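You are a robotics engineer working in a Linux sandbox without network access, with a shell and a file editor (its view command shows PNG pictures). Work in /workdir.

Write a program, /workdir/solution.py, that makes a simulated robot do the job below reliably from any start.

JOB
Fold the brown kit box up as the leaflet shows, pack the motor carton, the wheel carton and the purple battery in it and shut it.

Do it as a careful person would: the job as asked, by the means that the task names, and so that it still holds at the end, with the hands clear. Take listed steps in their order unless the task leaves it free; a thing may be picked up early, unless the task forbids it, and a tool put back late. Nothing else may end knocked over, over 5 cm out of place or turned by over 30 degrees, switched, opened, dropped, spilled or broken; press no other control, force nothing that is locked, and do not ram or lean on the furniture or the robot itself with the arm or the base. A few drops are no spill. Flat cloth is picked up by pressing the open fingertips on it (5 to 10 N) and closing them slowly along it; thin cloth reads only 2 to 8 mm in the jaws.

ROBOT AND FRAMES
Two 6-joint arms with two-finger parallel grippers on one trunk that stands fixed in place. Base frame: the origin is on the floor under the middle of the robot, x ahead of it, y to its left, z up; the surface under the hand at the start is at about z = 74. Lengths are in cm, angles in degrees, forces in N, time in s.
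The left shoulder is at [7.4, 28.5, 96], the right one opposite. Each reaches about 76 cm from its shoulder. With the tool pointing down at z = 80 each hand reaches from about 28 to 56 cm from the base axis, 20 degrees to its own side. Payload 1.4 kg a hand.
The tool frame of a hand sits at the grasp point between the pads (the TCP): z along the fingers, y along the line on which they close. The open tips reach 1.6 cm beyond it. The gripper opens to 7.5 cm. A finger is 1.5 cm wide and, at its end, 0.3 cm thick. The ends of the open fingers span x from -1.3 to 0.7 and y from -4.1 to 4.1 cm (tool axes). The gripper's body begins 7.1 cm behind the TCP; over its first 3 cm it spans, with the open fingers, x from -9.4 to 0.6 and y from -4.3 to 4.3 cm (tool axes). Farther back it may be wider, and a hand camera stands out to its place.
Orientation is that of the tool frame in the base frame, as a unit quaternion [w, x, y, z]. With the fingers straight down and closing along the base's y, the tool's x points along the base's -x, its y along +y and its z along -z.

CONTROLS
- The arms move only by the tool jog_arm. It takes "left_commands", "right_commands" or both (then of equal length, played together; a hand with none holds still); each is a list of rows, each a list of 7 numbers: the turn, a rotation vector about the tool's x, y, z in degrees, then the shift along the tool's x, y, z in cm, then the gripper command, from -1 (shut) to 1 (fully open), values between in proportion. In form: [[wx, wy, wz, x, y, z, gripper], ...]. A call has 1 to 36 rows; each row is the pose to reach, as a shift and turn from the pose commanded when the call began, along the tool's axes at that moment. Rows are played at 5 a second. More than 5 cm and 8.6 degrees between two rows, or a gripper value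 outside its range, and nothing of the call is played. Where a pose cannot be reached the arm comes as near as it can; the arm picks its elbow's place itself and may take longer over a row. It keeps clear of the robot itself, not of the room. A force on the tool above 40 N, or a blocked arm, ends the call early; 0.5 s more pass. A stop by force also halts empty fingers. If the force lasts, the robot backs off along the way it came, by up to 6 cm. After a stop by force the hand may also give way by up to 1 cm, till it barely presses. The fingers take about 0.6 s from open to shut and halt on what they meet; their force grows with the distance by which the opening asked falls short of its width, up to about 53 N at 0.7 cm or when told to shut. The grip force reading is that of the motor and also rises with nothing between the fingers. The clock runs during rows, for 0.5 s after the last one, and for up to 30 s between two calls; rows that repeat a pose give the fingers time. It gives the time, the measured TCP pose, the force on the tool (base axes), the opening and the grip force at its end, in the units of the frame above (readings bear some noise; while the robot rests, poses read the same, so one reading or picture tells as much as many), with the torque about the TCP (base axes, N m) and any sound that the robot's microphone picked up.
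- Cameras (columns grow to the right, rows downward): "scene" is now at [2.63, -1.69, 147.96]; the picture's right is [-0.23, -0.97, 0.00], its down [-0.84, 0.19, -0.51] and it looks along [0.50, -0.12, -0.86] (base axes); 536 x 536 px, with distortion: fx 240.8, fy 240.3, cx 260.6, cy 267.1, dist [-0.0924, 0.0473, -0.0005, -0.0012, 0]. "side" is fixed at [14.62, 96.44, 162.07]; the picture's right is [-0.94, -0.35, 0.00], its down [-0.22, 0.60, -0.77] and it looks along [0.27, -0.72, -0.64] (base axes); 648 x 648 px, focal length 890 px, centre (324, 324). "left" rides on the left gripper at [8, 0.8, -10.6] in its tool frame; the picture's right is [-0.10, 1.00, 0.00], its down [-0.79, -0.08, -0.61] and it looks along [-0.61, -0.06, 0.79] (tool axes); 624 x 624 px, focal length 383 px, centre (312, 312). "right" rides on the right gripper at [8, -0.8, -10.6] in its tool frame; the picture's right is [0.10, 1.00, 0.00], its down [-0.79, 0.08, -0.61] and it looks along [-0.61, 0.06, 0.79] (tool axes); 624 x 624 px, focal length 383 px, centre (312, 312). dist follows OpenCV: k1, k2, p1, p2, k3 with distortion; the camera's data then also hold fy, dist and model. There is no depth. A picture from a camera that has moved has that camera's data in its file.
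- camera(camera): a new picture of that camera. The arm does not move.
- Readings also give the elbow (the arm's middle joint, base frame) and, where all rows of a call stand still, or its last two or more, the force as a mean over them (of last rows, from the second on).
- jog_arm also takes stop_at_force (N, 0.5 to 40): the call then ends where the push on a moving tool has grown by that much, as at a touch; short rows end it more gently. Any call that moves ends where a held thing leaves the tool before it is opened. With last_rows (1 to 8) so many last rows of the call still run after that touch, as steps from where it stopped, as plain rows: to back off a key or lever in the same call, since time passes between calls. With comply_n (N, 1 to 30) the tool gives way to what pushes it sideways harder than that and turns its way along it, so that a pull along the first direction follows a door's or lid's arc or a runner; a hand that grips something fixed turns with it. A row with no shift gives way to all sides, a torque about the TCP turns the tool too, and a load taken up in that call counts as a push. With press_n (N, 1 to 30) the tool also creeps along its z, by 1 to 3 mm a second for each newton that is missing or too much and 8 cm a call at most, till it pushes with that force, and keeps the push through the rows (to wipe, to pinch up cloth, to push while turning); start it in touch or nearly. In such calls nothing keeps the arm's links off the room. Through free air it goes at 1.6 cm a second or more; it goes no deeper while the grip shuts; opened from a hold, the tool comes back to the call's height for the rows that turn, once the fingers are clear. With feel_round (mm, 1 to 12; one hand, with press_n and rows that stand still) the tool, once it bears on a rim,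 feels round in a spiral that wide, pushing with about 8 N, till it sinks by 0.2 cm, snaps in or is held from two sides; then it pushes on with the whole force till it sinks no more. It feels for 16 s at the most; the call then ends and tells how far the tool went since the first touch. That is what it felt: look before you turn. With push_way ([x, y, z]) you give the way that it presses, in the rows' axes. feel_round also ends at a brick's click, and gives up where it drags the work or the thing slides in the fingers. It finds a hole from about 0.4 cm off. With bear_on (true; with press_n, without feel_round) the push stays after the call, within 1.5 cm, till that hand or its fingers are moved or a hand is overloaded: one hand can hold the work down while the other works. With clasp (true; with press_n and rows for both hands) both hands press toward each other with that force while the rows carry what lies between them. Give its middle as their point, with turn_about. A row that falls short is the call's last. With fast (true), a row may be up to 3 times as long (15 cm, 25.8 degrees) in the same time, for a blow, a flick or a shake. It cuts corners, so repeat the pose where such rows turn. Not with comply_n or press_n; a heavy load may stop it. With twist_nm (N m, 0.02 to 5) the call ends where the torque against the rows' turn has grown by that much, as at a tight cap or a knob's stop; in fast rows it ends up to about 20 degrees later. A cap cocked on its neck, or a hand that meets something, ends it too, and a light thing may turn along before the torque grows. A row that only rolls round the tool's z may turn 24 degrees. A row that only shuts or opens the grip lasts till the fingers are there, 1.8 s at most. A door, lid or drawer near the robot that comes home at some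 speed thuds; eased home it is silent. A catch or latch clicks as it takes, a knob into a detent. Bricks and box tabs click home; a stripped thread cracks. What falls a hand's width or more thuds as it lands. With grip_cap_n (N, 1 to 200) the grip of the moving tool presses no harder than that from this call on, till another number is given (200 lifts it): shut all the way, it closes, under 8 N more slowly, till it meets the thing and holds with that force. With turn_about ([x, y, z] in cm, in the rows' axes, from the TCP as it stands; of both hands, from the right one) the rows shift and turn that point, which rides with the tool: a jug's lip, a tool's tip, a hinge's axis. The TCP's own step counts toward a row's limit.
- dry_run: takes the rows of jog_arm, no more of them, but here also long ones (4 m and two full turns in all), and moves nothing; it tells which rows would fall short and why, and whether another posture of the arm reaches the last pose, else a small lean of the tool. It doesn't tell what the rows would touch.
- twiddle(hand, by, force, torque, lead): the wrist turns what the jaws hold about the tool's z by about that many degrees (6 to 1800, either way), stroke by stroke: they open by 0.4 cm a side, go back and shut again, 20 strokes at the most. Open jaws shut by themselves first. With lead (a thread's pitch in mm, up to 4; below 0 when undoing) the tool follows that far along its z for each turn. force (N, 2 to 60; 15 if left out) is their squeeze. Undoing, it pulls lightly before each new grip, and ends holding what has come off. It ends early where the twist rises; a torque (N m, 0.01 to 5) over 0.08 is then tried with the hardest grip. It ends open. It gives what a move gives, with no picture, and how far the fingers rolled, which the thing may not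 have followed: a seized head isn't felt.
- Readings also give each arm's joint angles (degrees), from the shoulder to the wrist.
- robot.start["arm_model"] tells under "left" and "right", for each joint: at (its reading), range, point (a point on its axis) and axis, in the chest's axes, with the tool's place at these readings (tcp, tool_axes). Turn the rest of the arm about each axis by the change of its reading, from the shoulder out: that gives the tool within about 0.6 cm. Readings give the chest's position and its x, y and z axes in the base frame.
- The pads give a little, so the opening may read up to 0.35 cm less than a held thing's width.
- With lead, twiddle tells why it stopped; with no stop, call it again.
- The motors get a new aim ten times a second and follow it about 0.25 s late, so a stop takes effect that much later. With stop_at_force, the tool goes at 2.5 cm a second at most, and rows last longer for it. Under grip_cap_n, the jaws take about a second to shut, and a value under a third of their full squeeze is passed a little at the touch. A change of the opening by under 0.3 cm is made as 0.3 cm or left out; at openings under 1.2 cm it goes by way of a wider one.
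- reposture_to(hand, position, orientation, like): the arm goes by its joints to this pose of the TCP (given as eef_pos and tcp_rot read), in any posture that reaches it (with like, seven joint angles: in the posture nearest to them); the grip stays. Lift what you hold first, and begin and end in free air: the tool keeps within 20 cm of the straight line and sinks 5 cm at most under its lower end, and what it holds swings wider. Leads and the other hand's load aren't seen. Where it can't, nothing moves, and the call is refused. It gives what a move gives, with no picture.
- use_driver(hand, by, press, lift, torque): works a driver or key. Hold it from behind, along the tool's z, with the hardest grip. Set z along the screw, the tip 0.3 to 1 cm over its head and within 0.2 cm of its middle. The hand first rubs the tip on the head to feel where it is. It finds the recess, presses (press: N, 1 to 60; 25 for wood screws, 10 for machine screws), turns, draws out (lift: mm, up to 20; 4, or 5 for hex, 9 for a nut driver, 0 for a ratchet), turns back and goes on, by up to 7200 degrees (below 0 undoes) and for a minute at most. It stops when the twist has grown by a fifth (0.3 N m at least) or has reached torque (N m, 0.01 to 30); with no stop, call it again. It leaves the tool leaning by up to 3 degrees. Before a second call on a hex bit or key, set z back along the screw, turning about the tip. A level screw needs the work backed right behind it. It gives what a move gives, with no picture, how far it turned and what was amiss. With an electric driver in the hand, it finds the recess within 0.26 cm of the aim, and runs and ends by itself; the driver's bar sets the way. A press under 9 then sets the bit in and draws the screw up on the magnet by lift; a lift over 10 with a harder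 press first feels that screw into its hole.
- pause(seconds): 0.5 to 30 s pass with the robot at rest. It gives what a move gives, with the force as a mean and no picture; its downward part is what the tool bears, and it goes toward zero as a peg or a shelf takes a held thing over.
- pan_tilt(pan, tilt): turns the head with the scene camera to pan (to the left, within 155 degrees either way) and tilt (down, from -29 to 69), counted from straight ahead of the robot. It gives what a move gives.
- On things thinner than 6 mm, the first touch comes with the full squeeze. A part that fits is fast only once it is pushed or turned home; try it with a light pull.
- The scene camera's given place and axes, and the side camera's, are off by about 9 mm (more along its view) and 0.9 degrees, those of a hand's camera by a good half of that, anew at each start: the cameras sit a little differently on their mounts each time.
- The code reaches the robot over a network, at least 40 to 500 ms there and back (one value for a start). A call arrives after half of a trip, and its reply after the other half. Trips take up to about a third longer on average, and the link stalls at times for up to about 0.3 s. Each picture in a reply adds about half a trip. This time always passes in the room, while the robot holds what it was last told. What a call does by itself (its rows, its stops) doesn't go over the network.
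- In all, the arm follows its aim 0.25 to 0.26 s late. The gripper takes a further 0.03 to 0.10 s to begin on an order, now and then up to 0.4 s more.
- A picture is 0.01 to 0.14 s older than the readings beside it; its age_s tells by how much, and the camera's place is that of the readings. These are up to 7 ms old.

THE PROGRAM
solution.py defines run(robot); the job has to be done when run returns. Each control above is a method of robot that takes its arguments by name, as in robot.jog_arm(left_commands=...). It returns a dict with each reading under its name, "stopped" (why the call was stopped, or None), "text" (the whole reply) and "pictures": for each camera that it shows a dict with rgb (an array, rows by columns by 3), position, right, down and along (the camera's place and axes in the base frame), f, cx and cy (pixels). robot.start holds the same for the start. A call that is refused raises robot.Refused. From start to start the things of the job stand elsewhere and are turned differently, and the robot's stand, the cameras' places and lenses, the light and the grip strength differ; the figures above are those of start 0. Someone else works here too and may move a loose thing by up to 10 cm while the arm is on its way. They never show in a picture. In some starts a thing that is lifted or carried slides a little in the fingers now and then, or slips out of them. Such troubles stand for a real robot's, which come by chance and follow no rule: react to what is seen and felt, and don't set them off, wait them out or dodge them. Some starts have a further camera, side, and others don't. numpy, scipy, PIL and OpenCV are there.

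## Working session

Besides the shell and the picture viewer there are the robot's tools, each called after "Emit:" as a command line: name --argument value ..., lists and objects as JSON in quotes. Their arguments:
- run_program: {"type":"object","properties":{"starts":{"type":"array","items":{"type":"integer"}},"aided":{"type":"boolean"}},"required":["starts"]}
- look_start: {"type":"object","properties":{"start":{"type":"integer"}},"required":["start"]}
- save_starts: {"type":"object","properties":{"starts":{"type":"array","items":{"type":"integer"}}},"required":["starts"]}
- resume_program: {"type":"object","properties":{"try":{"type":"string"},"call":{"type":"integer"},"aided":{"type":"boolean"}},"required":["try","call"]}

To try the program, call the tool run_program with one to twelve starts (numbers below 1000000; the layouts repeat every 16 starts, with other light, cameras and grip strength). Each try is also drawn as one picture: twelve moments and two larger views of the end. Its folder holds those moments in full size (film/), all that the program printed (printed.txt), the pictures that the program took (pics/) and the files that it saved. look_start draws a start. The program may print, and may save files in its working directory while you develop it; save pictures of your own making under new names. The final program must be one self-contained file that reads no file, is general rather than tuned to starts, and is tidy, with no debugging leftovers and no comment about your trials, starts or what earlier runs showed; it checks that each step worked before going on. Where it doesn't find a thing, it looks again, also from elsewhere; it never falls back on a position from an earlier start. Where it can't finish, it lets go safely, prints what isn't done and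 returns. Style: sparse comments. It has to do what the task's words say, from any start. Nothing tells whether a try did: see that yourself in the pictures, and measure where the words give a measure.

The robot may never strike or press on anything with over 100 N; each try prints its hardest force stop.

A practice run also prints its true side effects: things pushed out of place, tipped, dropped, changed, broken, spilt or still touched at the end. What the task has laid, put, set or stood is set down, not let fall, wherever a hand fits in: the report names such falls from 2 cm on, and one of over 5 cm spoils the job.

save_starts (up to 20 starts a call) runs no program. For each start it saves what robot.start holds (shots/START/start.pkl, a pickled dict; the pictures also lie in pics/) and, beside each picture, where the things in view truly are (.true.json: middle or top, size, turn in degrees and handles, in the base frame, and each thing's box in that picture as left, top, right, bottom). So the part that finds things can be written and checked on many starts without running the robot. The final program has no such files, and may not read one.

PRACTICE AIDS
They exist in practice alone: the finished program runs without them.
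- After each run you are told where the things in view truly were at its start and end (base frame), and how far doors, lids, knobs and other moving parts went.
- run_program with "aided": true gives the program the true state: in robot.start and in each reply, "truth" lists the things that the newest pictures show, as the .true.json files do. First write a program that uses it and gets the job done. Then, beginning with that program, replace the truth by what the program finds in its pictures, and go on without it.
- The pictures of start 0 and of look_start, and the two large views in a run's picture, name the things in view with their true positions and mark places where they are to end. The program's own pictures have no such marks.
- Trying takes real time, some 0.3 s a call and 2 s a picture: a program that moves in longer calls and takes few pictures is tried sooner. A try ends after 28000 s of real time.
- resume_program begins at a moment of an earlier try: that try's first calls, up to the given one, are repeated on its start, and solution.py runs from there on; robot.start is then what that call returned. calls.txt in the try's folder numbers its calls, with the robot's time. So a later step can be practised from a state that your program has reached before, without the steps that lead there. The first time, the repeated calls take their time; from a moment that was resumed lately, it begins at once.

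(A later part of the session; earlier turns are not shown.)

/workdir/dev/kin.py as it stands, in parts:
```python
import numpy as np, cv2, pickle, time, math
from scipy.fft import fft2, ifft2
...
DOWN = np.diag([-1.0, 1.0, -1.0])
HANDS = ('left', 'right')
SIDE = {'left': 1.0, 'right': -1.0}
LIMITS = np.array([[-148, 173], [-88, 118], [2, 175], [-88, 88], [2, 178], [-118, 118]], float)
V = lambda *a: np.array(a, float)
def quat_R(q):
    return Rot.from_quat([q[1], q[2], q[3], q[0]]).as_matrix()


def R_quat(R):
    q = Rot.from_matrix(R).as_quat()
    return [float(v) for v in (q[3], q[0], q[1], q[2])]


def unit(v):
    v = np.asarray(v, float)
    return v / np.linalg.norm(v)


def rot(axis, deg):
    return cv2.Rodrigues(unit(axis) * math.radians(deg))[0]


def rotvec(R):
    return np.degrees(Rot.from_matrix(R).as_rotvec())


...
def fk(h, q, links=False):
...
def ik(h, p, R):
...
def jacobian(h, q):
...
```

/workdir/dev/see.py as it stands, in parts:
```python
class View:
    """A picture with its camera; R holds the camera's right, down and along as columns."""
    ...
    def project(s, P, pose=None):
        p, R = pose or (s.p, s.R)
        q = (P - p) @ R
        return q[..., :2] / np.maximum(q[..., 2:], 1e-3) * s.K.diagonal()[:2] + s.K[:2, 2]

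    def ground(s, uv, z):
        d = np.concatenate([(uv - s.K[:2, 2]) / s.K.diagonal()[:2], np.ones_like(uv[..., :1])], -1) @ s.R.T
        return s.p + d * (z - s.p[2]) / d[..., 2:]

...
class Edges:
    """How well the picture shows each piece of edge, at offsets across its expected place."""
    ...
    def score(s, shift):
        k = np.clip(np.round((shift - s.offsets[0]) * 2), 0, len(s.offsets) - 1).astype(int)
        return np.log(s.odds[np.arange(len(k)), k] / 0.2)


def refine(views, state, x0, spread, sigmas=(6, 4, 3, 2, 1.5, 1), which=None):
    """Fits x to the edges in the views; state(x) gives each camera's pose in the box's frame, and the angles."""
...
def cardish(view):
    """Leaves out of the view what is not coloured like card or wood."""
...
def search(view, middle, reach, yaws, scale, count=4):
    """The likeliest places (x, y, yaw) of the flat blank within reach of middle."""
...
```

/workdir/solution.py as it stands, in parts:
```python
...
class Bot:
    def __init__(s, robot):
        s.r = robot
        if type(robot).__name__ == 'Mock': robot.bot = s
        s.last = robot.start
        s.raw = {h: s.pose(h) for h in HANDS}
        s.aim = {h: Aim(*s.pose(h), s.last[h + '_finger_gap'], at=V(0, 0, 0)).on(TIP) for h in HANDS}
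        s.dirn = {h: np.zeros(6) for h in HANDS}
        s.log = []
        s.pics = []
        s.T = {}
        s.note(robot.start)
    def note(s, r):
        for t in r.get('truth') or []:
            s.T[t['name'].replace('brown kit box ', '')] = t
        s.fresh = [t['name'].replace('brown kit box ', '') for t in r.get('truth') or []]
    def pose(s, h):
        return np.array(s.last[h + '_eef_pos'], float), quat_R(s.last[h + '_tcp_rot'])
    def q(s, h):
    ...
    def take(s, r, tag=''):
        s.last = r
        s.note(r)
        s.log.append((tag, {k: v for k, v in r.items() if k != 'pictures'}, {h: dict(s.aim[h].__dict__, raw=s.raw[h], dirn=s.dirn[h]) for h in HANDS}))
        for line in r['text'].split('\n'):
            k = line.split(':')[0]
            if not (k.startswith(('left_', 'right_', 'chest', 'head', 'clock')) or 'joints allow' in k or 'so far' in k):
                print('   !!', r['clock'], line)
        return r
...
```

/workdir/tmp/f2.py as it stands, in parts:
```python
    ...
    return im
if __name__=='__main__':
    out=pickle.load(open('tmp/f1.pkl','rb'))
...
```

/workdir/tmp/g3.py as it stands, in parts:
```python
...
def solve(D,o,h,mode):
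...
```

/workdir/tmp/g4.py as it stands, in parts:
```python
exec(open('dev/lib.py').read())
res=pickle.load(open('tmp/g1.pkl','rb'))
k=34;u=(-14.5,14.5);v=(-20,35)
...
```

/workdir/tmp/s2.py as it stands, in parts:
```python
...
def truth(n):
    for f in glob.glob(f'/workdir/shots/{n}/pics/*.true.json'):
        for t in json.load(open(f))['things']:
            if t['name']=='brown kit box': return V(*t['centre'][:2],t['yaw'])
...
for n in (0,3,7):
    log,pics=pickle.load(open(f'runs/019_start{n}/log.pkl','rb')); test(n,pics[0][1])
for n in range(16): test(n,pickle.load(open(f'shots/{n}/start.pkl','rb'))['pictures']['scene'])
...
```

```bash
cd /workdir && cat >> dev/kin.py <<'E'


def turned(vector):
    return cv2.Rodrigues(np.radians(np.asarray(vector, float)))[0]


def tool(z, x):
    """The tool's axes with the fingers along z and the camera's side towards x."""
    z = unit(z)
    x = unit(np.asarray(x, float) - z * (z @ x))
    return np.column_stack([x, np.cross(z, x), z])
E
cat > dev/body.py <<'E'


TABLE = 74.0
OPEN = 7.5
TIP = V(0, 0, 1.6)
SLACK = V(0.26, 1.25, 0.76, 0.71, 0.70, 0.63)  # degrees that friction keeps each joint short of its command
STIFF = V(80, 80, 80, 10, 10, 10)  # N m per radian


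class Trouble(Exception):
    pass


class Aim:
    """A true pose of the tool, given by the place p of its point `at`, with the opening and the force to exert there."""
    def __init__(s, p, R, gap=0.0, F=(0, 0, 0), at=TIP):
        s.p, s.R, s.gap, s.F, s.at = np.array(p, float), R, gap, np.array(F, float), np.array(at, float)

    @property
    def tcp(s):
        return s.p - s.R @ s.at

    def but(s, **changes):
        return Aim(**{**vars(s), **changes})

    def on(s, at):
        return s.but(p=s.tcp + s.R @ at, at=at)

    def shifted(s, *d):
        return s.but(p=s.p + np.ravel(d))

    def towards(s, other, t):
        mix = lambda a, b: a + (b - a) * t
        return Aim(mix(s.p, other.p), s.R @ turned(rotvec(s.R.T @ other.R) * t), mix(s.gap, other.gap), mix(s.F, other.F), mix(s.at, other.at))


class Arm:
    """One arm, with the measured errors of its joints and of its camera's mount."""
    def __init__(s, name, reading):
        s.name = name
        s.offset, s.mount = np.zeros(6), np.zeros(6)
        s.slack, s.sag, s.lags = SLACK.copy(), np.zeros(6), []
        s.read(reading)
        s.rest()

    def read(s, reading):
        s.q = ik(s.name, np.array(reading[s.name + '_eef_pos'], float), quat_R(reading[s.name + '_tcp_rot']))
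        s.gap = reading[s.name + '_finger_gap']

    def rest(s):
        s.sent, s.way = s.q, np.zeros(6)
        s.aim = Aim(*s.pose(), s.gap, at=np.zeros(3)).on(TIP)

    def pose(s):
        return fk(s.name, s.q + s.offset)

    def place(s, at=None):
        p, R = s.pose()
        return p + R @ (s.aim.at if at is None else at)

    def joints(s, aim):
        q = ik(s.name, aim.tcp, aim.R)
        return None if q is None else q - s.offset

    def room(s, aim):
        """Degrees left to the nearest joint limit."""
        q = s.joints(aim)
        return -99.0 if q is None else min((q - LIMITS[:, 0]).min(), (LIMITS[:, 1] - q).min())

    def levers(s, q, at):
        J = jacobian(s.name, q + s.offset)
        return 0.573 * J[:3].T + np.cross(J[3:].T, fk(s.name, q + s.offset)[1] @ at / 100)

    def commands(s, aims):
        """Joint commands that reach the aims against friction and press with their force."""
        before, way, out = s.joints(s.aim), s.way, []
        for aim in aims:
            if s.room(aim) < 1.0:
                raise Trouble(f'the {s.name} hand cannot reach {aim.p.round(1)}')
            q = s.joints(aim)
            way, before = np.clip(way + (q - before) / 0.15, -1, 1), q
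            push = np.degrees(s.levers(q, aim.at) @ aim.F / STIFF) if aim.F.any() else 0
            out.append((np.clip(q + way * s.slack - s.sag + push, LIMITS[:, 0] + 0.3, LIMITS[:, 1] - 0.3), way, aim))
        return out

    def learn(s):
        """Refits friction and sag from where the arm has come to rest in free air."""
        s.lags.append((s.way, s.q - s.sent + s.way * SLACK))
        way, lag = map(np.array, zip(*s.lags[-30:]))
        for j in range(6):
            A = np.c_[-way[:, j], np.ones(len(way))] * (abs(way[:, j, None]) > 0.9)
            more, s.sag[j] = np.linalg.solve(A.T @ A + np.diag([0.7, 1.5]), A.T @ lag[:, j])
            s.slack[j] = SLACK[j] + more

    def force(s):
        """The force exerted at the aim's point, from the joints' springs less their friction."""
        torque = STIFF * np.radians(s.sent + s.sag - s.q - s.way * s.slack)
        w = 1 / (STIFF * np.radians(s.slack))
        return np.linalg.lstsq(s.levers(s.q, s.aim.at) * w[:, None], torque * w, rcond=None)[0]

    def camera(s, q, eye, offset=None, mount=None):
        p, R = fk(s.name, q + (s.offset if offset is None else offset))
        mount = s.mount if mount is None else mount
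        return p + R @ (eye[0] + mount[:3]), R @ turned(mount[3:]) @ eye[1]


class Body:
    def __init__(s, robot):
        s.robot = robot
        s.arm = {h: Arm(h, robot.start) for h in HANDS}

    def call(s, control, **arguments):
        try:
            reply = getattr(s.robot, control)(**arguments)
        except s.robot.Refused as why:
            raise Trouble(f'{control} was refused: {why}')
        for arm in s.arm.values():
            if arm.name + '_eef_pos' in reply:
                arm.read(reply)
        return reply

    def settle(s, hand, aim):
        """Goes to the aim through free air, and so learns the commanded pose anew."""
        arm = s.arm[hand]
        before, arm.sent = arm.q, arm.joints(aim)
        p, R = fk(hand, arm.sent)
        s.call('reposture_to', hand=hand, position=p.tolist(), orientation=R_quat(R))
        arm.way = np.clip((arm.sent - before) / SLACK, -1, 1)
        arm.aim = Aim(*arm.pose(), arm.aim.gap, at=np.zeros(3)).on(TIP)

    def go(s, step=2.0, turn=4.5, rows=1, hold=0, by_joints=False, **options):
        """Moves the named hands together through an aim or a list of aims each."""
        goals = {h: options.pop(h) for h in HANDS if h in options}
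        goals = {h: [s.arm[h].aim] + (g if isinstance(g, list) else [g]) for h, g in goals.items()}
        paths = {h: [] for h in goals}
        for k in range(max(map(len, goals.values())) - 1):
            legs = {h: (g[min(k, len(g) - 1)], g[min(k + 1, len(g) - 1)]) for h, g in goals.items()}
            n = max(max(np.linalg.norm(b.tcp - a.tcp) / step, np.linalg.norm(rotvec(a.R.T @ b.R)) / turn,
                        np.linalg.norm(b.F - a.F) / 2.5, rows) for a, b in legs.values())
            for h, (a, b) in legs.items():
                shares = np.linspace(0, 1, math.ceil(n) + 1)[1:]
                if by_joints:
                    q0, q1 = ik(h, a.tcp, a.R), ik(h, b.tcp, b.R)
                    if q1 is None:
                        raise Trouble(f'the {h} hand cannot reach {b.p.round(1)}')
                    paths[h] += [Aim(*fk(h, q0 + (q1 - q0) * t), b.gap, at=np.zeros(3)).on(b.at) for t in shares]
                else:
                    paths[h] += [a.towards(b, t) for t in shares]
        return s.play({h: p + p[-1:] * hold for h, p in paths.items()}, **options)

    def play(s, paths, **options):
        hands = list(paths)
        now, plan = [(s.arm[h].sent,) for h in hands], []
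        for row in zip(*[s.arm[h].commands(paths[h]) for h in hands]):
            poses = [(fk(h, a[0]), fk(h, b[0])) for h, a, b in zip(hands, now, row)]
            n = math.ceil(max(max(np.linalg.norm(a[0] - b[0]) / 4.6, np.linalg.norm(rotvec(a[1].T @ b[1])) / 8.0, 1) for a, b in poses))
            plan += [[(a[0] + (b[0] - a[0]) * (i + 1) / n, *b[1:]) for a, b in zip(now, row)] for i in range(n)]
            now = row
        size = math.ceil(len(plan) / math.ceil(len(plan) / 36))
        for first in range(0, len(plan), size):
            part, commands = plan[first:first + size], {}
            for k, h in enumerate(hands):
                p0, R0 = fk(h, s.arm[h].sent)
                rows = [(*fk(h, row[k][0]), row[k][2].gap) for row in part]
                commands[h + '_commands'] = [[*rotvec(R0.T @ R).tolist(), *(R0.T @ (p - p0)).tolist(), float(np.clip(gap / 3.75 - 1, -1, 1))]
                                             for p, R, gap in rows]
            reply = s.call('jog_arm', **commands, **options)
            for h, last in zip(hands, part[-1]):
                s.arm[h].sent, s.arm[h].way, s.arm[h].aim = last
            if reply['stopped'] or 'out of reach' in reply['text']:
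                for h in hands:
                    s.arm[h].rest()
                raise Trouble(reply['stopped'] or 'a move fell short')
        return reply

    def swing(s, **goals):
        s.go(step=3.0, turn=5.5, hold=2, by_joints=True, **goals)
        for h in goals:
            s.arm[h].learn()

    def view(s, camera):
        view = View(s.call('camera', camera=camera)['pictures'][camera])
        view.arm = s.arm.get(camera)
        if view.arm:
            view.q = view.arm.q
            p, R = fk(camera, view.q)
            view.eye = R.T @ (view.p - p), R.T @ view.R
            view.p, view.R = view.arm.camera(view.q, view.eye)
        return cardish(view)
E
cat > dev/sight.py <<'E'


PARKED = {h: Aim((27, 42 * SIDE[h], 98), DOWN, OPEN) for h in HANDS}


class Box:
    """Where the box is believed to stand, and how far each panel is folded."""
    def __init__(s, x, y, yaw):
        s.angles = {n: 0.0 for n in NAMES[1:]}
        s.move(x, y, yaw)

    def move(s, x, y, yaw):
        s.place = V(x, y, yaw)
        s.o, s.R = V(x, y, TABLE), rot(Z, yaw)

    def at(s, *uvw):
        return s.o + s.R @ np.ravel(uvw)

    def local(s, p):
        return (p - s.o) @ s.R


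def fit_blank(view, guesses, spread, sigmas):
    """The camera's pose over the flat blank: score, pose, and the information on shifts and turns about a point ahead of it."""
    best = None
    ahead = view.R[:, 2] * 15
    for x, y, yaw in guesses:
        B = rot(Z, yaw)
        pivot, arm, R = B.T @ (view.p + ahead - (x, y, TABLE)), -B.T @ ahead, B.T @ view.R
        state = lambda d: ([(pivot + d[:3] + turned(d[3:]) @ arm, turned(d[3:]) @ R)], {})
        d, info, _, (score,) = refine([view], state, np.zeros(6), spread, sigmas)
        if best is None or score.sum() > best[0].sum():
            best = score, state(d)[0][0], info
    return best if len(best[0]) > 50 and best[0].mean() > 0.85 else None


def find_blank(body):
    for pan, tilt in ((None, None), (10, 55), (-10, 62), (25, 62)):
        if pan is not None:
            body.call('pan_tilt', pan=pan, tilt=tilt)
        view = body.view('scene')
        guesses = search(view, V(42, 8, TABLE), 26, np.arange(-180, 180, 2), 3)
        fit = fit_blank(view, guesses, V(3, 3, 1, 0.7, 0.7, 3), (2, 1.5, 1, 1))
        if fit:
            p, R = fit[1]
            yaw = rotvec(view.R @ R.T)[2]
            aside = rot(Z, yaw) @ (p - R[:, 2] * p[2] / R[2, 2])
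            return Box(*(view.ground(view.K[:2, 2], TABLE) - aside)[:2], yaw)
    raise Trouble('the flat box was not found')


def fingertips(views):
    """The ends of the open fingers in the picture and on the tool; they are dark in every view."""
    red = np.max([cv2.GaussianBlur(v.rgb[..., 0].astype(np.float32), (0, 0), 0.5) for v in views], 0)
    ends, found = np.array([(0.5, s * (OPEN / 2 + 0.15), 1.55) for s in (-1, 1)]), []
    for corner in views[0].project(ends, views[0].eye).astype(int) - 40:
        w = cv2.resize(red[corner[1]:corner[1] + 90, corner[0]:corner[0] + 80], None, fx=4, fy=4, interpolation=cv2.INTER_CUBIC)
        dark = w < (np.percentile(w[200:], 5) + np.median(w[:200])) / 2
        labels = cv2.connectedComponents(cv2.morphologyEx(dark.astype(np.uint8), cv2.MORPH_OPEN, np.ones((9, 9))))[1]
        ys, xs = np.nonzero(labels == np.bincount(labels[-1], minlength=2)[1:].argmax() + 1)
        if not len(ys):
            raise Trouble('a fingertip does not show in its camera')
        found.append(corner + V(xs[ys < ys.min() + 16].mean() + 0.5, ys.min()) / 4 - 0.5)
    return np.array(found), ends


def survey_poses(arm, box, count):
    """Poses over the blank that differ widely in their joints, the first looking straight down."""
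    poses = []
    for v, out, across, roll in itertools.product((-6, 8), (0.1, 0.5, 0.9), (-0.5, 0, 0.5), (-90, -45, 0, 45, 90)):
        target = box.at(0, v, 0)
        radial = unit(target - (6, 30 * SIDE[arm.name], TABLE))
        R = tool(radial * out + np.cross(Z, radial) * across - Z, rot(Z, roll) @ -radial)
        aim = Aim(target - R[:, 2] * 11 / math.sqrt(-R[2, 2]) - R[:, 0] * 2, R, OPEN)
        parts = aim.p + np.array([(8, 0, -12), (-9, 0, -12), (0, 0, -20)]) @ R.T
        if arm.room(aim) > 10 and parts[:, 0].min() > 24 and parts[:, 2].min() > TABLE + 10 and parts[:, 0].max() < box.o[0] + 9:
            poses.append((aim, arm.joints(aim), (R @ V(-0.3, 0, 0.95))[2]))
    if len(poses) < count:
        raise Trouble(f'the box is out of the {arm.name} hand\'s reach')
    chosen = [min(poses, key=lambda p: p[2])]
    while len(chosen) < count:
        chosen.append(max(poses, key=lambda p: min(np.linalg.norm((p[1] - c[1]) * (2, 2, 2, 1, 1, 0.6)) for c in chosen)))
    return [c[0] for c in chosen]


def adjust(body, box, rough, sightings, tips):
    """Fits the joints' errors, the cameras' mounts and the blank's place to all that was seen."""
    def misses(x):
        B, out = rot(Z, x[2]), [(x[:3] - rough) / body.doubt]
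        for h, errors in zip(HANDS, x[3:].reshape(2, 12)):
            out.append(errors / np.repeat([3.5, 0.5, 0.5], [6, 3, 3]))
            for view, (p, R), weight in sightings[h]:
                P, C = view.arm.camera(view.q, view.eye, errors[:6], errors[6:])
                P, C = B.T @ (P - (*x[:2], TABLE)), B.T @ C
                out.append(weight @ np.r_[P + 15 * C[:, 2] - p - 15 * R[:, 2], rotvec(C @ R.T)])
            if h in tips:
                view, pixels, ends = tips[h]
                out.append((view.project(ends, (view.eye[0] + errors[6:9], turned(errors[9:]) @ view.eye[1])) - pixels).ravel())
        return np.concatenate(out)
    x = np.concatenate([box.place] + [np.r_[a.offset, a.mount] for a in body.arm.values()])
    x = least_squares(misses, x, loss='soft_l1', f_scale=2.0, x_scale='jac', max_nfev=30).x
    box.move(*x[:3])
    for arm, errors in zip(body.arm.values(), x[3:].reshape(2, 12)):
        arm.offset, arm.mount = errors[:6], errors[6:]
        arm.aim = Aim(*fk(arm.name, arm.sent - arm.way * arm.slack + arm.sag + arm.offset), arm.aim.gap, at=np.zeros(3)).on(TIP)
    return misses(x)


def calibrate(body, box):
    rough, sightings, tips = box.place, {h: [] for h in HANDS}, {}
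    for h, arm in body.arm.items():
        views = []
        for aim in survey_poses(arm, box, 10):
            body.swing(**{h: aim})
            view = body.view(h)
            views.append(view)
            fit = fit_blank(view, [box.place], V(1, 1, 1, 2, 2, 2), (6, 4, 3, 2, 1.5, 1)) if sightings[h] else None
            fit = fit or fit_blank(view, search(view, box.o, 7, box.place[2] + np.arange(-12, 13, 1.5), 4), V(3, 3, 3, 6, 6, 3), (10, 8, 6, 4, 3, 2, 1.5, 1, 1))
            if fit:
                noise = np.linalg.inv(fit[2] + 1e-3 * np.eye(6)) + np.diag(np.repeat([0.12, 0.3], 3) ** 2)
                sightings[h].append((view, fit[1], np.linalg.cholesky(np.linalg.inv(noise)).T))
                if len(sightings[h]) >= 6:
                    tips[h] = (view, *fingertips(views))
                m = adjust(body, box, rough, sightings, tips)
                print(h, len(fit[0]), round(fit[0].mean(), 2), 'rms', np.sqrt((m ** 2).mean()).round(2), arm.offset.round(1), arm.mount.round(2), box.place.round(2))  #DEV
            else: print(h, 'missed')  #DEV
            if h in tips:
                break
        else:
            raise Trouble(f'the {h} camera did not make out the flat box')
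        body.swing(**{h: PARKED[h]})
E
sed -i 's/^import numpy as np, cv2, pickle, time, math/import itertools\nimport math\n\nimport cv2\nimport numpy as np/' dev/kin.py
cat > dev/debug.py <<'E'


import builtins, pickle, time, base64, zlib, traceback
np.set_printoptions(suppress=True, linewidth=220, precision=2)
_out = open('out.txt', 'w')
def print(*a):
    builtins.print(*a, file=_out, flush=True)

class D:
    T, fresh, log, pics, calls, clock, last = {}, [], [], [], 0, 0.0, None

def _note(r):
    for t in r.get('truth') or []:
        D.T[t['name'].replace('brown kit box ', '')] = t
    D.fresh = [t['name'].replace('brown kit box ', '') for t in r.get('truth') or []]
    if 'clock' in r: D.clock = r['clock']
    if 'left_eef_pos' in r: D.last = r

_call = Body.call
def _logged(s, control, **kw):
    r = _call(s, control, **kw)
    D.calls += 1
    _note(r)
    D.log.append((D.calls, control, {k: v for k, v in r.items() if k not in ('pictures', 'truth', 'text')}))
    if control == 'camera':
        D.pics.append(dict(call=D.calls, cam=kw['camera'], pic=r['pictures'][kw['camera']], truth=r.get('truth'), arms={h: dict(vars(a), aim=dict(vars(a.aim))) for h, a in s.arm.items()}))
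    else:
        for line in r['text'].split('\n'):
            k = line.split(':')[0]
            if not (k.startswith(('left_', 'right_', 'chest', 'head', 'clock')) or 'joints allow' in k or 'so far' in k):
                print('   !!', D.calls, line)
    return r
Body.call = _logged

def true_box(box):
    t = D.T['brown kit box']
    box.move(*t['centre'][:2], t['yaw'])
    for n in NAMES[1:]:
        if n in D.T and 'now' in D.T[n]: box.angles[n] = D.T[n]['now']

SHORT = {n: ''.join(w[0] for w in n.split()).upper() for n in NAMES}
SHORT.update({'lid': 'LID', 'lid flap': 'FLAP'})
def state(body, box, tag='', *hands):
    t = D.T.get('brown kit box')
    msg = f"[{D.calls} {D.clock:.0f}s] {tag}:"
    if t:
        d = box.local(V(*t['centre']))
        msg += f" box {d[0]:.1f} {d[1]:.1f} {d[2]:.1f} y{(t['yaw'] - box.place[2] + 180) % 360 - 180:.0f} t{t['tilt']:.0f} | " + ' '.join(f"{SHORT[n]} {D.T[n]['now']:.0f}" for n in D.fresh if n in SHORT and 'now' in D.T[n] and abs(D.T[n]['now']) > 0.5)
    f = lambda v: ','.join(f'{x:.1f}' for x in v)
    for h in hands:
        a = body.arm[h]
        msg += f" | {h[0]} {f(box.local(a.place()))} e {f((a.place() - a.aim.p) @ box.R)} F {','.join(f'{x:.0f}' for x in a.force() @ box.R)} g {a.gap:.1f}/{D.last[h + '_gripper_force']:.0f}"
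    print(msg)

def checkpoint(name, body, box, **more):
    arms = {h: dict(vars(a), aim=dict(vars(a.aim))) for h, a in body.arm.items()}
    pickle.dump(dict(arms=arms, box=vars(box), calls=D.calls, T=D.T, more=more), open(f'cp_{name}.pkl', 'wb'))
    print('checkpoint', name, 'call', D.calls)

def restore(robot):
    S = pickle.loads(zlib.decompress(base64.b64decode(SAVED)))
    body = Body.__new__(Body); body.robot = robot; body.arm = {}
    for h, d in S['arms'].items():
        a = body.arm[h] = Arm.__new__(Arm); vars(a).update(d); a.aim = Aim(**d['aim'])
    box = Box(0, 0, 0); vars(box).update(S['box'])
    D.calls, D.T = S['calls'], S['T']
    if type(robot).__name__ == 'Mock': robot.resume(body, D.T)
    return body, box

def begin(robot):
    body = Body(robot)
    body.doubt = V(1.5, 1.5, 0.9)
    for h in HANDS:
        body.settle(h, PARKED[h])
    box = find_blank(body)
    state(body, box, 'scene')
    if D.T:
        true_box(box); body.doubt = V(0.03, 0.03, 0.1)
    if type(robot).__name__ != 'Mock': calibrate(body, box)
    for a in body.arm.values(): print(a.slack, a.sag)
    checkpoint('cal', body, box)
    return body, box

def run(robot):
    _note(robot.start)
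    body = None
    try:
        body, box = restore(robot) if 'SAVED' in globals() else begin(robot)
        if type(robot).__name__ == 'Mock': robot.body, robot.box = body, box
        exp(body, box)
    except Trouble as e:
        print('FAILED', e, [f'{f.name}:{f.lineno}' for f in traceback.extract_tb(e.__traceback__)][1:4])
        if body: 
            state(body, box, 'at failure', *HANDS)
            body.call('camera', camera='side' if 'side' in robot.start.get('pictures', {}) or globals().get('HAS_SIDE') else 'scene')
    finally:
        pickle.dump((D.log, D.pics), open('log.pkl', 'wb'))
E
cat > mk.py <<'E'
#!/usr/bin/env python3
# mk.py exp.py [run checkpoint]
import sys, base64, zlib, glob, os, pickle
mods=[m for m in ('kin','model','see','body','sight','job','debug') if os.path.exists(f'/workdir/dev/{m}.py')]
s=''.join(open(f'/workdir/dev/{m}.py').read() for m in mods)+'\n\n'+open(f'/workdir/dev/{sys.argv[1]}.py').read()
if len(sys.argv)>2:
    d=glob.glob(f'/workdir/runs/{sys.argv[2]}*')[0]; raw=open(f'{d}/cp_{sys.argv[3]}.pkl','rb').read()
    n=int(d.split('start')[1])
    s+=f'\nSAVED={base64.b64encode(zlib.compress(raw))!r}\nHAS_SIDE={os.path.exists(d+"/pics/000_side.png") or os.path.exists(f"/workdir/shots/{n}/pics/000_side.png")}\n'
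    print('resume',os.path.basename(d),pickle.loads(raw)['calls'])
open('/workdir/solution.py','w').write(s)
E
chmod +x mk.py
cat > dev/mock.py <<'E'
import sys, json, glob, os, runpy, pickle
sys.path.insert(0,'/workdir/dev')
from kin import *
class Mock:
    body=None
    class Refused(Exception): pass
    def __init__(s, n):
        s.start=pickle.load(open(f'/workdir/shots/{n}/start.pkl','rb'))
        T={}
        for f in glob.glob(f'/workdir/shots/{n}/pics/*.true.json'):
            for t in json.load(open(f))['things']: T[t['name']]=t
        if len(sys.argv)>4: T['brown kit box']['centre'][:2]=map(float,sys.argv[2:4]); T['brown kit box']['yaw']=float(sys.argv[4])
        s.start['truth']=list(T.values()); s.trace=[]
        s.cur=dict(s.start,text='clock: 0'); s.P={h:(np.array(s.start[h+'_eef_pos']),quat_R(s.start[h+'_tcp_rot'])) for h in HANDS}
    def resume(s, body, T):
        s.cur['truth']=list(T.values())
        for h,a in body.arm.items(): s.P[h]=fk(h,a.sent); s.put(h,*fk(h,a.q))
    def put(s,h,p,R): s.cur[h+'_eef_pos']=list(p); s.cur[h+'_tcp_rot']=R_quat(R)
    def reposture_to(s,hand,position,orientation):
        s.P[hand]=np.array(position),quat_R(orientation); s.put(hand,*s.P[hand]); return dict(s.cur)
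    def jog_arm(s, left_commands=None, right_commands=None, **kw):
        part=sys._getframe(3).f_locals['part']; hands=sys._getframe(3).f_locals['hands']; body=sys._getframe(3).f_locals['s']
        for row in part: s.trace.append({h:(dict(vars(row[hands.index(h)][2])) if h in hands else dict(vars(body.arm[h].aim))) for h in HANDS})
        for h,rows in (('left',left_commands),('right',right_commands)):
            if rows is None: continue
            assert 1<=len(rows)<=36
            p0,R0=s.P[h]; pp,Rp=p0,R0
            for row in rows:
                R=R0@turned(row[:3]); p=p0+R0@row[3:6]
                assert np.linalg.norm(p-pp)<=5 and np.linalg.norm(rotvec(R.T@Rp))<=8.6, ('row too long',np.linalg.norm(p-pp),np.linalg.norm(rotvec(R.T@Rp)))
                pp,Rp=p,R
            s.P[h]=(p,R); s.put(h,*fk(h,body.arm[h].joints(part[-1][hands.index(h)][2]))); s.cur[h+'_finger_gap']=(rows[-1][6]+1)*3.75
        s.cur['clock']+=len(part)*0.2+0.7
        return dict(s.cur)
    def camera(s,camera): return dict(pictures={camera:s.start['pictures'].get(camera,s.start['pictures']['scene'])},truth=s.cur['truth'])
    def pause(s,seconds): return s.cur
    def pan_tilt(s,**k): return s.cur
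if __name__=='__main__':
    os.chdir('/workdir/tmp')
    m=Mock(int(sys.argv[1])); runpy.run_path('/workdir/solution.py')['run'](m); pickle.dump(m.trace,open('trace.pkl','wb'))
    bad=[l for l in open('out.txt') if 'FAILED' in l]
    print(bad or 'mock ok', round(m.cur['clock']))
E
cat > dev/e13.py <<'E'
def exp(body, box):
    pass
E
./mk.py e13 && python3 dev/mock.py 6 && cat tmp/out.txt
cat > dev/lib.py <<'E'
import sys,pickle,json,glob,os,time
for _f in ('kin','model','see','body','sight'): exec(open(f'/workdir/dev/{_f}.py').read())
np.set_printoptions(suppress=True,linewidth=200,precision=2)
def draw(view,pose,angles,scores=None,edges=None,k=1):
    im=cv2.resize(view.rgb[...,::-1],None,fx=k,fy=k,interpolation=cv2.INTER_CUBIC).copy()
    e=Edges(view,pose,angles,2); sc=e.score(np.zeros(len(e.ids)))
    for p,s in zip(e.uv,sc): cv2.circle(im,(int((p[0]+.5)*k*8-4),int((p[1]+.5)*k*8-4)),10,(0,255,0) if s>0.3 else (0,0,255) if s<-0.3 else (0,255,255),-1,cv2.LINE_AA,3)
    return im
def grid(ims,cols,sz=None,out='/workdir/tmp/a.png'):
    ims=[cv2.resize(i,(sz,sz),interpolation=cv2.INTER_AREA) if sz else i for i in ims]
    while len(ims)%cols: ims.append(ims[0]*0)
    cv2.imwrite(out,np.vstack([np.hstack(ims[i:i+cols]) for i in range(0,len(ims),cols)]))
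def start(n): return pickle.load(open(f'/workdir/shots/{n}/start.pkl','rb'))
def truth(n):
    return {t['name'].replace('brown kit box ',''):t for f in glob.glob(f'/workdir/shots/{n}/pics/*.true.json') for t in json.load(open(f))['things']}
def truebox(T): t=T['brown kit box']; return Box(*t['centre'][:2],t['yaw'])
E
cat > tmp/s3.py <<'E'
exec(open('dev/lib.py').read())
for n in range(16):
    box=truebox(truth(n))
    for h in HANDS:
        try: P=survey_poses(Arm(h,start(n)),box,10); print(n,h[0],np.ptp([Arm(h,start(n)).joints(p) for p in P[:6]],axis=0).round(0),end=' ')
        except Trouble as e: print(n,e,end=' ')
    print()
E
python3 tmp/s3.py
```

```text
mock ok 0
[3 0s] scene: box 0.8 0.2 0.1 y-0 t0 | 
[0.26 1.25 0.76 0.71 0.7  0.63] [0. 0. 0. 0. 0. 0.]
[0.26 1.25 0.76 0.71 0.7  0.63] [0. 0. 0. 0. 0. 0.]
checkpoint cal call 3
0 l [ 71.  54. 107.  93.  72. 200.] 0 r [ 57.  56. 104.  75.  68. 194.] 
1 l [ 69.  63. 103.  83.  62. 202.] 1 r [ 42.  34.  63.  55.  65. 194.] 
2 l [ 70.  60.  99.  82.  62. 203.] 2 r [ 43.  32.  59.  53.  66. 194.] 
3 l [ 61.  55.  76.  50.  53. 186.] 3 r [ 40.  53. 107.  86.  38. 181.] 
4 l [ 66.  44.  65.  57.  59. 213.] 4 r [ 46.  45.  78.  70.  42. 137.] 
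5 l [ 66.  48.  82.  82.  72. 199.] 5 r [ 43.  41.  91.  69.  64. 181.] 
6 l [ 73.  64. 109.  92.  67. 181.] 6 r [ 43.  35.  73.  57.  64. 195.] 
7 l [ 82.  63.  93.  73.  72. 208.] 7 r [ 39.  51.  86.  79.  62. 203.] 
8 l [ 69.  43.  67.  60.  58. 215.] 8 r [ 38.  40.  71.  63.  40. 180.] 
9 l [ 90.  41.  43.  15.  53. 152.] 9 the box is out of the right hand's reach 
10 l [ 82.  58.  87.  67.  70. 206.] 10 r [ 34.  57.  93.  86.  56. 181.] 
11 l [ 68.  69.  92.  69.  66. 165.] 11 r [ 53.  59. 111.  84.  61. 202.] 
12 l [ 71.  51.  56.  58.  67. 145.] 12 r [ 20.  47.  90.  79.  62. 199.] 
13 the box is out of the left hand's reach 13 r [ 39.  40.  70.  62.  40. 180.] 
14 l [ 73.  67. 111.  90.  67. 181.] 14 r [ 34.  38.  71.  42.  60. 193.] 
15 l [ 76.  48.  83.  82.  69. 164.] 15 r [ 42.  52.  89.  82.  61. 202.] 
```

```bash
cd /workdir && sed -i 's/parts\[:, 0\].max() < box.o\[0\] + 9/parts[:, 0].max() < box.o[0] + 14/' dev/sight.py && python3 tmp/s3.py | grep -E "^(9|13|8) " ; ls shots/*/pics/000_side.png | tr '\n' ' '; ./mk.py e13
```

```text
8 l [ 78.  48.  62.  58.  62. 215.] 8 r [ 34.  45.  80.  72.  39. 180.] 
9 l [ 90.  41.  43.  15.  53. 147.] 9 r [ 19.  42.  79.  64.  37. 180.] 
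13 l [ 57.  50.  62.  52.  33. 179.] 13 r [ 33.  44.  78.  66.  39. 183.] 
shots/0/pics/000_side.png shots/1/pics/000_side.png shots/10/pics/000_side.png shots/11/pics/000_side.png shots/12/pics/000_side.png shots/13/pics/000_side.png shots/14/pics/000_side.png shots/15/pics/000_side.png shots/2/pics/000_side.png shots/3/pics/000_side.png shots/4/pics/000_side.png shots/5/pics/000_side.png shots/6/pics/000_side.png shots/7/pics/000_side.png shots/8/pics/000_side.png shots/9/pics/000_side.png 
```

Emit:
run_program --starts '[3,11]' --aided true

```text
start 3: the program ran to its end; ended at 87 s after 29 calls; force stops 0; side effects: none; picture: runs/020_start3/film.png
truly, at the start (base frame, cm): brown kit box middle [38.3, 10.3, 74.1], turned 4.0 degrees; motor carton middle [39.7, -20.1, 75.9], turned 8.0 degrees; brown kit box inside top [38.3, 10.5, 74.3], turned 4.0 degrees; wheel carton middle [40.4, -27.6, 75.6], turned 8.0 degrees; purple battery middle [41.2, -35.0, 75.2], turned 3.0 degrees; brown kit box left front ear middle [27.5, -1.6, 74.1], turned to -0.0 degrees (shut 90.0, open 0.0); brown kit box left side middle [26.8, 9.6, 74.1], turned to 0.0 degrees (shut 90.0, open 0.0); blue parts tray middle [40.4, -27.6, 74.6], turned 6.0 degrees; brown kit box front wall middle [39.0, -0.7, 74.1], turned to -0.0 degrees (shut 90.0, open 0.0); brown kit box wall top middle [39.1, -3.5, 74.1], turned to -0.0 degrees (shut 90.0, open 0.0); brown kit box inner wall middle [39.3, -6.1, 74.1], turned to 0.0 degrees (shut 90.0, open 0.0); brown kit box left back ear middle [26.1, 20.6, 74.1], turned to 0.0 degrees (shut 90.0, open 0.0); brown kit box back wall middle [37.6, 21.4, 74.1], turned to -0.0 degrees (shut 90.0, open 0.0); brown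 kit box right front ear middle [50.5, -0.2, 74.1], turned to -0.0 degrees (shut 90.0, open 0.0); brown kit box right side middle [49.8, 11.1, 74.1], turned to 0.0 degrees (shut 90.0, open 0.0); brown kit box left lid wing middle [26.4, 31.6, 74.1], turned to 0.0 degrees (shut 90.0, open 0.0)
truly, at the end (base frame, cm): brown kit box middle [38.3, 10.3, 74.1], turned 4.0 degrees; motor carton middle [39.7, -20.1, 75.9], turned 8.0 degrees; brown kit box inside top [38.3, 10.5, 74.3], turned 4.0 degrees; wheel carton middle [40.4, -27.6, 75.6], turned 8.0 degrees; purple battery middle [41.2, -35.0, 75.2], turned 3.0 degrees; brown kit box lid flap middle [36.3, 42.0, 74.1], turned to 0.0 degrees (shut 90.0, open 0.0); brown kit box left lid wing middle [26.4, 31.6, 74.1], turned to 0.0 degrees (shut 90.0, open 0.0); brown kit box lid middle [37.0, 31.9, 74.1], turned to 0.0 degrees (shut 90.0, open 0.0); blue parts tray middle [40.4, -27.6, 74.6], turned 6.0 degrees; brown kit box left back ear middle [26.1, 20.6, 74.1], turned to 0.0 degrees (shut 90.0, open 0.0); brown kit box right lid wing middle [47.5, 32.9, 74.1], turned to 0.0 degrees (shut 90.0, open 0.0); brown kit box back wall middle [37.6, 21.4, 74.1], turned to -0.0 degrees (shut 90.0, open 0.0); brown kit box right back ear middle [49.1, 22.1, 74.1], turned to 0.0 degrees (shut 90.0, open 0.0); brown kit box left side middle [26.8, 9.6, 74.1], turned to 0.0 degrees (shut 90.0, open 0.0); brown kit box inner wall middle [39.3, -6.1, 74.1], turned to 0.0 degrees (shut 90.0, open 0.0)
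truly, parts that move: brown kit box left front ear turns from 90 (shut) to 0 (open) degrees: -0 at the start, -0 to -0 on the way, -0 at the end; brown kit box left side turns from 90 (shut) to 0 (open) degrees: 0 at the start, 0 to 0 on the way, 0 at the end; brown kit box front wall turns from 90 (shut) to 0 (open) degrees: -0 at the start, -0 to -0 on the way, -0 at the end; brown kit box wall top turns from 90 (shut) to 0 (open) degrees: -0 at the start, -0 to -0 on the way, -0 at the end; brown kit box inner wall turns from 90 (shut) to 0 (open) degrees: 0 at the start, 0 to 0 on the way, 0 at the end; brown kit box left back ear turns from 90 (shut) to 0 (open) degrees: 0 at the start, 0 to 0 on the way, 0 at the end; brown kit box back wall turns from 90 (shut) to 0 (open) degrees: -0 at the start, -0 to -0 on the way, -0 at the end; brown kit box right front ear turns from 90 (shut) to 0 (open) degrees: -0 at the start, -0 to -0 on the way, -0 at the end

start 11: the program ran to its end; ended at 85 s after 29 calls; force stops 0; side effects: none; picture: runs/020_start11/film.png
truly, at the start (base frame, cm): brown kit box middle [38.7, 5.2, 74.1], turned 9.0 degrees; motor carton middle [48.6, -21.8, 75.9], turned -85.0 degrees; brown kit box inside top [38.7, 5.4, 74.3], turned 9.0 degrees; wheel carton middle [41.2, -22.2, 75.6], turned -85.0 degrees; purple battery middle [33.7, -22.6, 75.2], turned -90.0 degrees; blue parts tray middle [41.2, -22.2, 74.6], turned -87.0 degrees; brown kit box inner wall middle [41.3, -11.1, 74.1], turned to 0.0 degrees (shut 90.0, open 0.0); brown kit box left side middle [27.3, 3.4, 74.1], turned to 0.0 degrees (shut 90.0, open 0.0); brown kit box left front ear middle [29.0, -7.7, 74.1], turned to -0.0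 degrees (shut 90.0, open 0.0); brown kit box wall top middle [40.9, -8.4, 74.1], turned to -0.0 degrees (shut 90.0, open 0.0); brown kit box front wall middle [40.4, -5.7, 74.1], turned to -0.0 degrees (shut 90.0, open 0.0); brown kit box left back ear middle [25.6, 14.3, 74.1], turned to 0.0 degrees (shut 90.0, open 0.0); brown kit box back wall middle [37.0, 16.2, 74.1], turned to -0.0 degrees (shut 90.0, open 0.0); brown kit box right front ear middle [51.9, -4.1, 74.1], turned to -0.0 degrees (shut 90.0, open 0.0); brown kit box left lid wing middle [24.9, 25.3, 74.1], turned to 0.0 degrees (shut 90.0, open 0.0); brown kit box right side middle [50.1, 7.0, 74.1], turned to 0.0 degrees (shut 90.0, open 0.0)
truly, at the end (base frame, cm): brown kit box middle [38.7, 5.2, 74.1], turned 9.0 degrees; motor carton middle [48.6, -21.8, 75.9], turned -85.0 degrees; brown kit box inside top [38.7, 5.4, 74.3], turned 9.0 degrees; wheel carton middle [41.2, -22.2, 75.6], turned -85.0 degrees; purple battery middle [33.7, -22.6, 75.2], turned -90.0 degrees; brown kit box lid flap middle [33.8, 36.6, 74.1], turned to 0.0 degrees (shut 90.0, open 0.0); brown kit box left lid wing middle [24.9, 25.3, 74.1], turned to 0.0 degrees (shut 90.0, open 0.0); brown kit box lid middle [35.4, 26.6, 74.1], turned to 0.0 degrees (shut 90.0, open 0.0); brown kit box right lid wing middle [45.8, 28.5, 74.1], turned to 0.0 degrees (shut 90.0, open 0.0); blue parts tray middle [41.2, -22.2, 74.6], turned -87.0 degrees; brown kit box back wall middle [37.0, 16.2, 74.1], turned to -0.0 degrees (shut 90.0, open 0.0); brown kit box left back ear middle [25.6, 14.3, 74.1], turned to 0.0 degrees (shut 90.0, open 0.0); brown kit box right back ear middle [48.4, 17.9, 74.1], turned to 0.0 degrees (shut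 90.0, open 0.0); brown kit box inner wall middle [41.3, -11.1, 74.1], turned to 0.0 degrees (shut 90.0, open 0.0); brown kit box left front ear middle [29.0, -7.7, 74.1], turned to -0.0 degrees (shut 90.0, open 0.0); brown kit box wall top middle [40.9, -8.4, 74.1], turned to -0.0 degrees (shut 90.0, open 0.0)
truly, parts that move: brown kit box inner wall turns from 90 (shut) to 0 (open) degrees: 0 at the start, 0 to 0 on the way, 0 at the end; brown kit box left side turns from 90 (shut) to 0 (open) degrees: 0 at the start, 0 to 0 on the way, 0 at the end; brown kit box left front ear turns from 90 (shut) to 0 (open) degrees: -0 at the start, -0 to -0 on the way, -0 at the end; brown kit box wall top turns from 90 (shut) to 0 (open) degrees: -0 at the start, -0 to -0 on the way, -0 at the end; brown kit box front wall turns from 90 (shut) to 0 (open) degrees: -0 at the start, -0 to -0 on the way, -0 at the end; brown kit box left back ear turns from 90 (shut) to 0 (open) degrees: 0 at the start, 0 to 0 on the way, 0 at the end; brown kit box back wall turns from 90 (shut) to 0 (open) degrees: -0 at the start, -0 to -0 on the way, -0 at the end; brown kit box right front ear turns from 90 (shut) to 0 (open) degrees: -0 at the start, -0 to -0 on the way, -0 at the end
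```

```bash
cd /workdir; for d in $(ls -d runs/* | tail -2); do echo $d; cat $d/out.txt; tail -3 $d/printed.txt; done
```

```text
runs/020_start11
[3 3s] scene: box -1.8 -2.1 0.1 y1 t0 | 
left 140 1.12 rms 0.25 [-1.1  2.  -1.9  1.4 -1.8 -0.5] [-0.2  -0.34 -0.13 -0.1   0.07  0.08] [38.7   5.2   9.01]
left 239 1.18 rms 0.46 [-1.7  1.  -1.6  2.4 -2.1 -1. ] [-0.23 -0.63  0.77 -0.18 -0.29  0.13] [38.69  5.2   9.02]
left 134 1.13 rms 0.5 [-1.6  0.8 -1.4  2.2 -1.9 -1. ] [-0.26 -0.62  0.72 -0.22 -0.21  0.13] [38.69  5.2   9.03]
left 134 1.42 rms 0.73 [-1.4  0.7 -0.9  1.5 -1.9 -0.7] [-0.27 -0.45  0.59 -0.15  0.03  0.1 ] [38.69  5.21  9.01]
left 147 1.16 rms 0.75 [-1.3  0.7 -0.9  1.5 -1.9 -0.7] [-0.23 -0.43  0.62 -0.21  0.12  0.09] [38.68  5.21  9.  ]
left 137 1.04 rms 1.07 [-1.4  0.4 -0.2  1.  -1.9 -0.3] [-0.57 -0.23  0.43 -0.21  0.3   0.37] [38.67  5.21  9.06]
right 189 1.37 rms 1.04 [-2.   0.9 -0.9  1.6  1.5 -0.1] [-0.04 -0.2  -0.06 -0.06  0.05  0.04] [38.67  5.21  9.07]
right 254 1.48 rms 1.08 [-0.1  1.2 -0.1  1.8  1.4  1.9] [ 1.25 -1.01  0.24 -0.07 -0.34  0.19] [38.66  5.21  9.04]
right 168 1.34 rms 1.19 [-0.8  2.1 -2.4  3.5  0.8  1.4] [ 0.73 -0.17  0.04  0.25  0.14  0.06] [38.64  5.21  8.99]
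right 164 1.44 rms 1.2 [-0.7  2.4 -2.6  3.6  0.8  1.5] [ 0.78 -0.14 -0.06  0.14  0.05  0.06] [38.64  5.21  8.98]
right 151 1.28 rms 1.2 [-1.   1.9 -2.5  3.9  0.9  1.3] [ 0.65 -0.16  0.18  0.15 -0.11  0.06] [38.62  5.2   8.99]
right 141 1.16 rms 1.28 [-1.   1.8 -1.9  3.3  0.9  1.9] [ 0.51 -0.54  0.05  0.12 -0.07 -0.33] [38.54  5.2   8.91]
[0.1  0.95 0.72 0.57 0.71 0.59] [ 0.1  -0.08 -0.03  0.16  0.07  0.09]
[0.14 1.15 0.74 0.65 0.8  0.69] [-0.01 -0.15  0.23 -0.06 -0.01 -0.  ]
checkpoint cal call 29
runs/020_start3
[3 3s] scene: box -1.1 0.1 0.1 y1 t0 | 
left 151 1.12 rms 0.09 [-0.4 -0.4 -0.4  0.4 -1.3 -0.8] [-0.03 -0.02 -0.04 -0.01  0.03  0.02] [38.3 10.3  4. ]
left 148 1.01 rms 0.24 [-0.6 -1.   0.4  0.1 -0.6 -0.8] [ 0.03 -0.3  -0.04  0.13  0.55  0.08] [38.3  10.3   3.99]
left 138 1.42 rms 0.52 [-0.6 -0.4  0.4 -0.2 -1.  -0.9] [ 0.05 -0.24 -0.17  0.09  0.5   0.07] [38.3  10.31  3.96]
left 176 1.54 rms 0.69 [-0.5  0.1  0.1 -0.3 -1.  -0.8] [ 0.26 -0.22 -0.4  -0.01  0.29  0.07] [38.3  10.31  3.9 ]
left 150 1.35 rms 0.76 [-0.6 -0.   0.1 -0.3 -1.1 -0.8] [ 0.31 -0.24 -0.38  0.01  0.27  0.07] [38.3  10.31  3.88]
left 142 1.19 rms 0.86 [-0.6 -0.2  0.4 -0.5 -1.2 -0.5] [ 0.2  -0.2  -0.4  -0.12  0.32  0.33] [38.3  10.32  3.89]
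right 127 1.27 rms 0.86 [-0.4  2.2 -2.5  3.7  1.3 -3.1] [-0.17  0.48 -0.16  0.17 -0.02 -0.15] [38.3  10.32  3.88]
right 261 1.49 rms 0.87 [-0.9  2.6 -4.2  5.8  1.  -3.7] [ 0.23  0.57  0.42 -0.29 -0.33 -0.18] [38.3  10.32  3.86]
right 153 1.33 rms 0.91 [-0.9  2.8 -4.2  5.6  1.1 -3.7] [ 0.25  0.43  0.24 -0.37 -0.21 -0.15] [38.29 10.31  3.88]
right 187 1.49 rms 1.05 [-0.7  2.5 -3.7  5.3  1.2 -3.4] [ 0.34  0.29  0.25 -0.19  0.03 -0.13] [38.29 10.31  3.8 ]
right 209 1.23 rms 1.24 [-0.6  2.6 -3.5  4.8  1.4 -3.2] [ 0.24  0.25  0.11 -0.18 -0.02 -0.11] [38.27 10.3   3.72]
right 180 1.65 rms 1.32 [-0.7  2.6 -3.1  4.4  1.3 -3.3] [ 0.16 -0.03  0.03 -0.2   0.02 -0.08] [38.26 10.29  3.6 ]
[0.15 1.   0.49 0.44 0.89 0.66] [ 0.08 -0.06  0.08  0.11  0.16  0.08]
[0.27 1.18 0.5  0.73 0.53 0.57] [ 0.11  0.2  -0.17  0.19  0.    0.03]
checkpoint cal call 29
```

```bash
cd /workdir && cat > tmp/g5.py <<'E'
exec(open('dev/lib.py').read())
res=pickle.load(open('tmp/g1.pkl','rb'))
def grav(h,q):
    p,R,(sh,el,j4,w,R4)=fk(h,q,True)
    def U(q):
        p,R,(sh,el,j4,w,R4)=fk(h,q,True)
        return 9.81*(1.3*(sh+el)[2]/2+1.0*(el+j4)[2]/2+0.45*(j4+w)[2]/2+0.4*w[2]+0.7*(w+R@V(0,0,7))[2]+0.08*(p+R@V(8,0,-10))[2])/100
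    return np.array([(U(q+0.01*e)-U(q))/np.radians(0.01) for e in np.eye(6)])
sets=[]
for n in (0,3,7):
  log,pics=pickle.load(open(f'runs/019_start{n}/log.pkl','rb'))
  for h in HANDS:
    it=[t for t in res if t[0]==n and t[1]==h and t[8]/t[9]>0.95]
    Dd=[]
    for _,_,c,r,o,B,x,info,s,m,pose in it:
        p,R=np.array(r[h+'_eef_pos']),quat_R(r[h+'_tcp_rot']); v=View(c)
        way=[l[2][h]['dirn'] for l in log if l[1]['clock']==r['clock']][0]
        q=ik(h,p,R); tip=p
        C=np.linalg.inv(info+1e-4*np.eye(6))+np.diag(np.repeat([.05,.1],3)**2)
        Dd.append((q,R.T@(v.p-p),R.T@v.R,o+B@pose[0],B@pose[1],way,grav(h,q),np.linalg.cholesky(np.linalg.inv(C)).T))
    sets.append((n,h,it[0][4],Dd))
Q0=V(20,40,70,50,90,0)
models={'const':(lambda d:np.zeros(6),1),'slope':(lambda d:(d[0]-Q0)/57,1.5),'way':(lambda d:d[5],1),'gsign':(lambda d:np.tanh(d[6]/0.03),1),'grav':(lambda d:d[6]/V(1,5,5,1,1,.1),1.5)}
def fit(h,o,Dd,ms):
    feats=[np.array([models[m][0](d) for m in ms]) for d in Dd]; sig=np.repeat([models[m][1] for m in ms],6)
    def one(z,d,ft):
        q,cp,cR,tp,tR,_,_,W=d
        p,R=fk(h,q+z[:6]+(z[13:].reshape(-1,6)*ft).sum(0)); Wz=rot(Z,z[12])
        P=p+R@(cp+z[6:9]); C=R@turned(z[9:12])@cR
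        e=rotvec(Wz@tR@C.T); tipm=o+Wz@(tp-o)+Wz@tR@(C.T@(p-P))
        return np.r_[tipm-p,e]
    def f(z,skip=-1):
        return np.r_[np.ravel([d[7]@one(z,d,ft) for i,(d,ft) in enumerate(zip(Dd,feats)) if i!=skip])*.6,z[:6]/4,z[6:9]/0.5,z[9:12]/0.5,z[12]/0.3,z[13:]/sig]
    r=least_squares(f,np.zeros(13+len(sig))); z=r.x; J=r.jac; F=r.fun
    loo=[]
    for i,(d,ft) in enumerate(zip(Dd,feats)):
        k=np.ones(len(F),bool); k[6*i:6*i+6]=False
        loo.append(one(z-np.linalg.lstsq(J[k],F[k],rcond=None)[0],d,ft))
    return z,np.array(loo)
for ms in (['const'],['slope'],['way'],['gsign'],['grav'],['slope','way'],['slope','way','gsign','grav']):
    L=[];Zs=[]
    for n,h,o,Dd in sets:
        z,loo=fit(h,o,Dd,ms); L.append(loo); Zs.append(z[13:])
    print(ms,np.sqrt((np.vstack(L)**2).mean(0)))
    if len(ms)==1 and ms!=['const']: print(np.array(Zs).round(1))
E
python3 tmp/g5.py
```

```text
['const'] [0.19 0.21 0.13 0.44 0.44 0.21]
['slope'] [0.13 0.14 0.12 0.47 0.35 0.28]
[[-1.1 -0.4 -0.4 -0.3  0.   0. ]
 [-0.3 -0.  -0.5 -0.6  0.1 -0. ]
 [-0.2 -0.5 -0.6 -1.2  0.3  0. ]
 [-3.  -1.1 -0.1 -0.3 -0.6  0.5]
 [-0.5 -0.8 -0.8 -1.2  0.1 -0. ]
 [-0.8 -0.3 -0.4 -0.3 -0.  -0.1]]
['way'] [0.16 0.15 0.12 0.45 0.37 0.19]
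[[-0.3 -0.   0.   0.1  0.  -0.1]
 [-0.1 -0.1 -0.1 -0.1 -0.   0. ]
 [-0.1 -0.1 -0.1 -0.4  0.1 -0. ]
 [-0.3 -0.2  0.1 -0.1 -0.1  0.1]
 [-0.3 -0.1 -0.1 -0.2  0.  -0.1]
 [-0.2 -0.1 -0.1 -0.  -0.1 -0.1]]
['gsign'] [0.19 0.19 0.13 0.48 0.34 0.2 ]
[[-0.  -0.1  0.  -0.3  0.2 -0. ]
 [ 0.   0.  -0.1 -0.3  0.1 -0.2]
 [-0.   0.  -0.  -0.3  0.  -0. ]
 [ 0.  -0.1  0.1 -0.5 -0.1  0.1]
 [-0.  -0.   0.  -0.3  0.1 -0.2]
 [ 0.  -0.  -0.  -0.1  0.  -0.1]]
['grav'] [0.17 0.19 0.13 0.46 0.37 0.21]
[[-0.  -0.2 -0.3 -0.7  1.  -0. ]
 [ 0.  -0.3  0.1 -0.4  0.2 -0.3]
 [ 0.  -0.2 -0.4 -0.9  0.6 -0.1]
 [ 0.   0.4 -0.2 -1.1  0.1  0.3]
 [-0.  -0.2 -0.4 -1.2  0.5 -0.3]
 [-0.  -0.2 -0.2 -0.4  0.2 -0.3]]
['slope', 'way'] [0.14 0.12 0.13 0.47 0.35 0.26]
['slope', 'way', 'gsign', 'grav'] [0.13 0.13 0.13 0.48 0.33 0.26]
```

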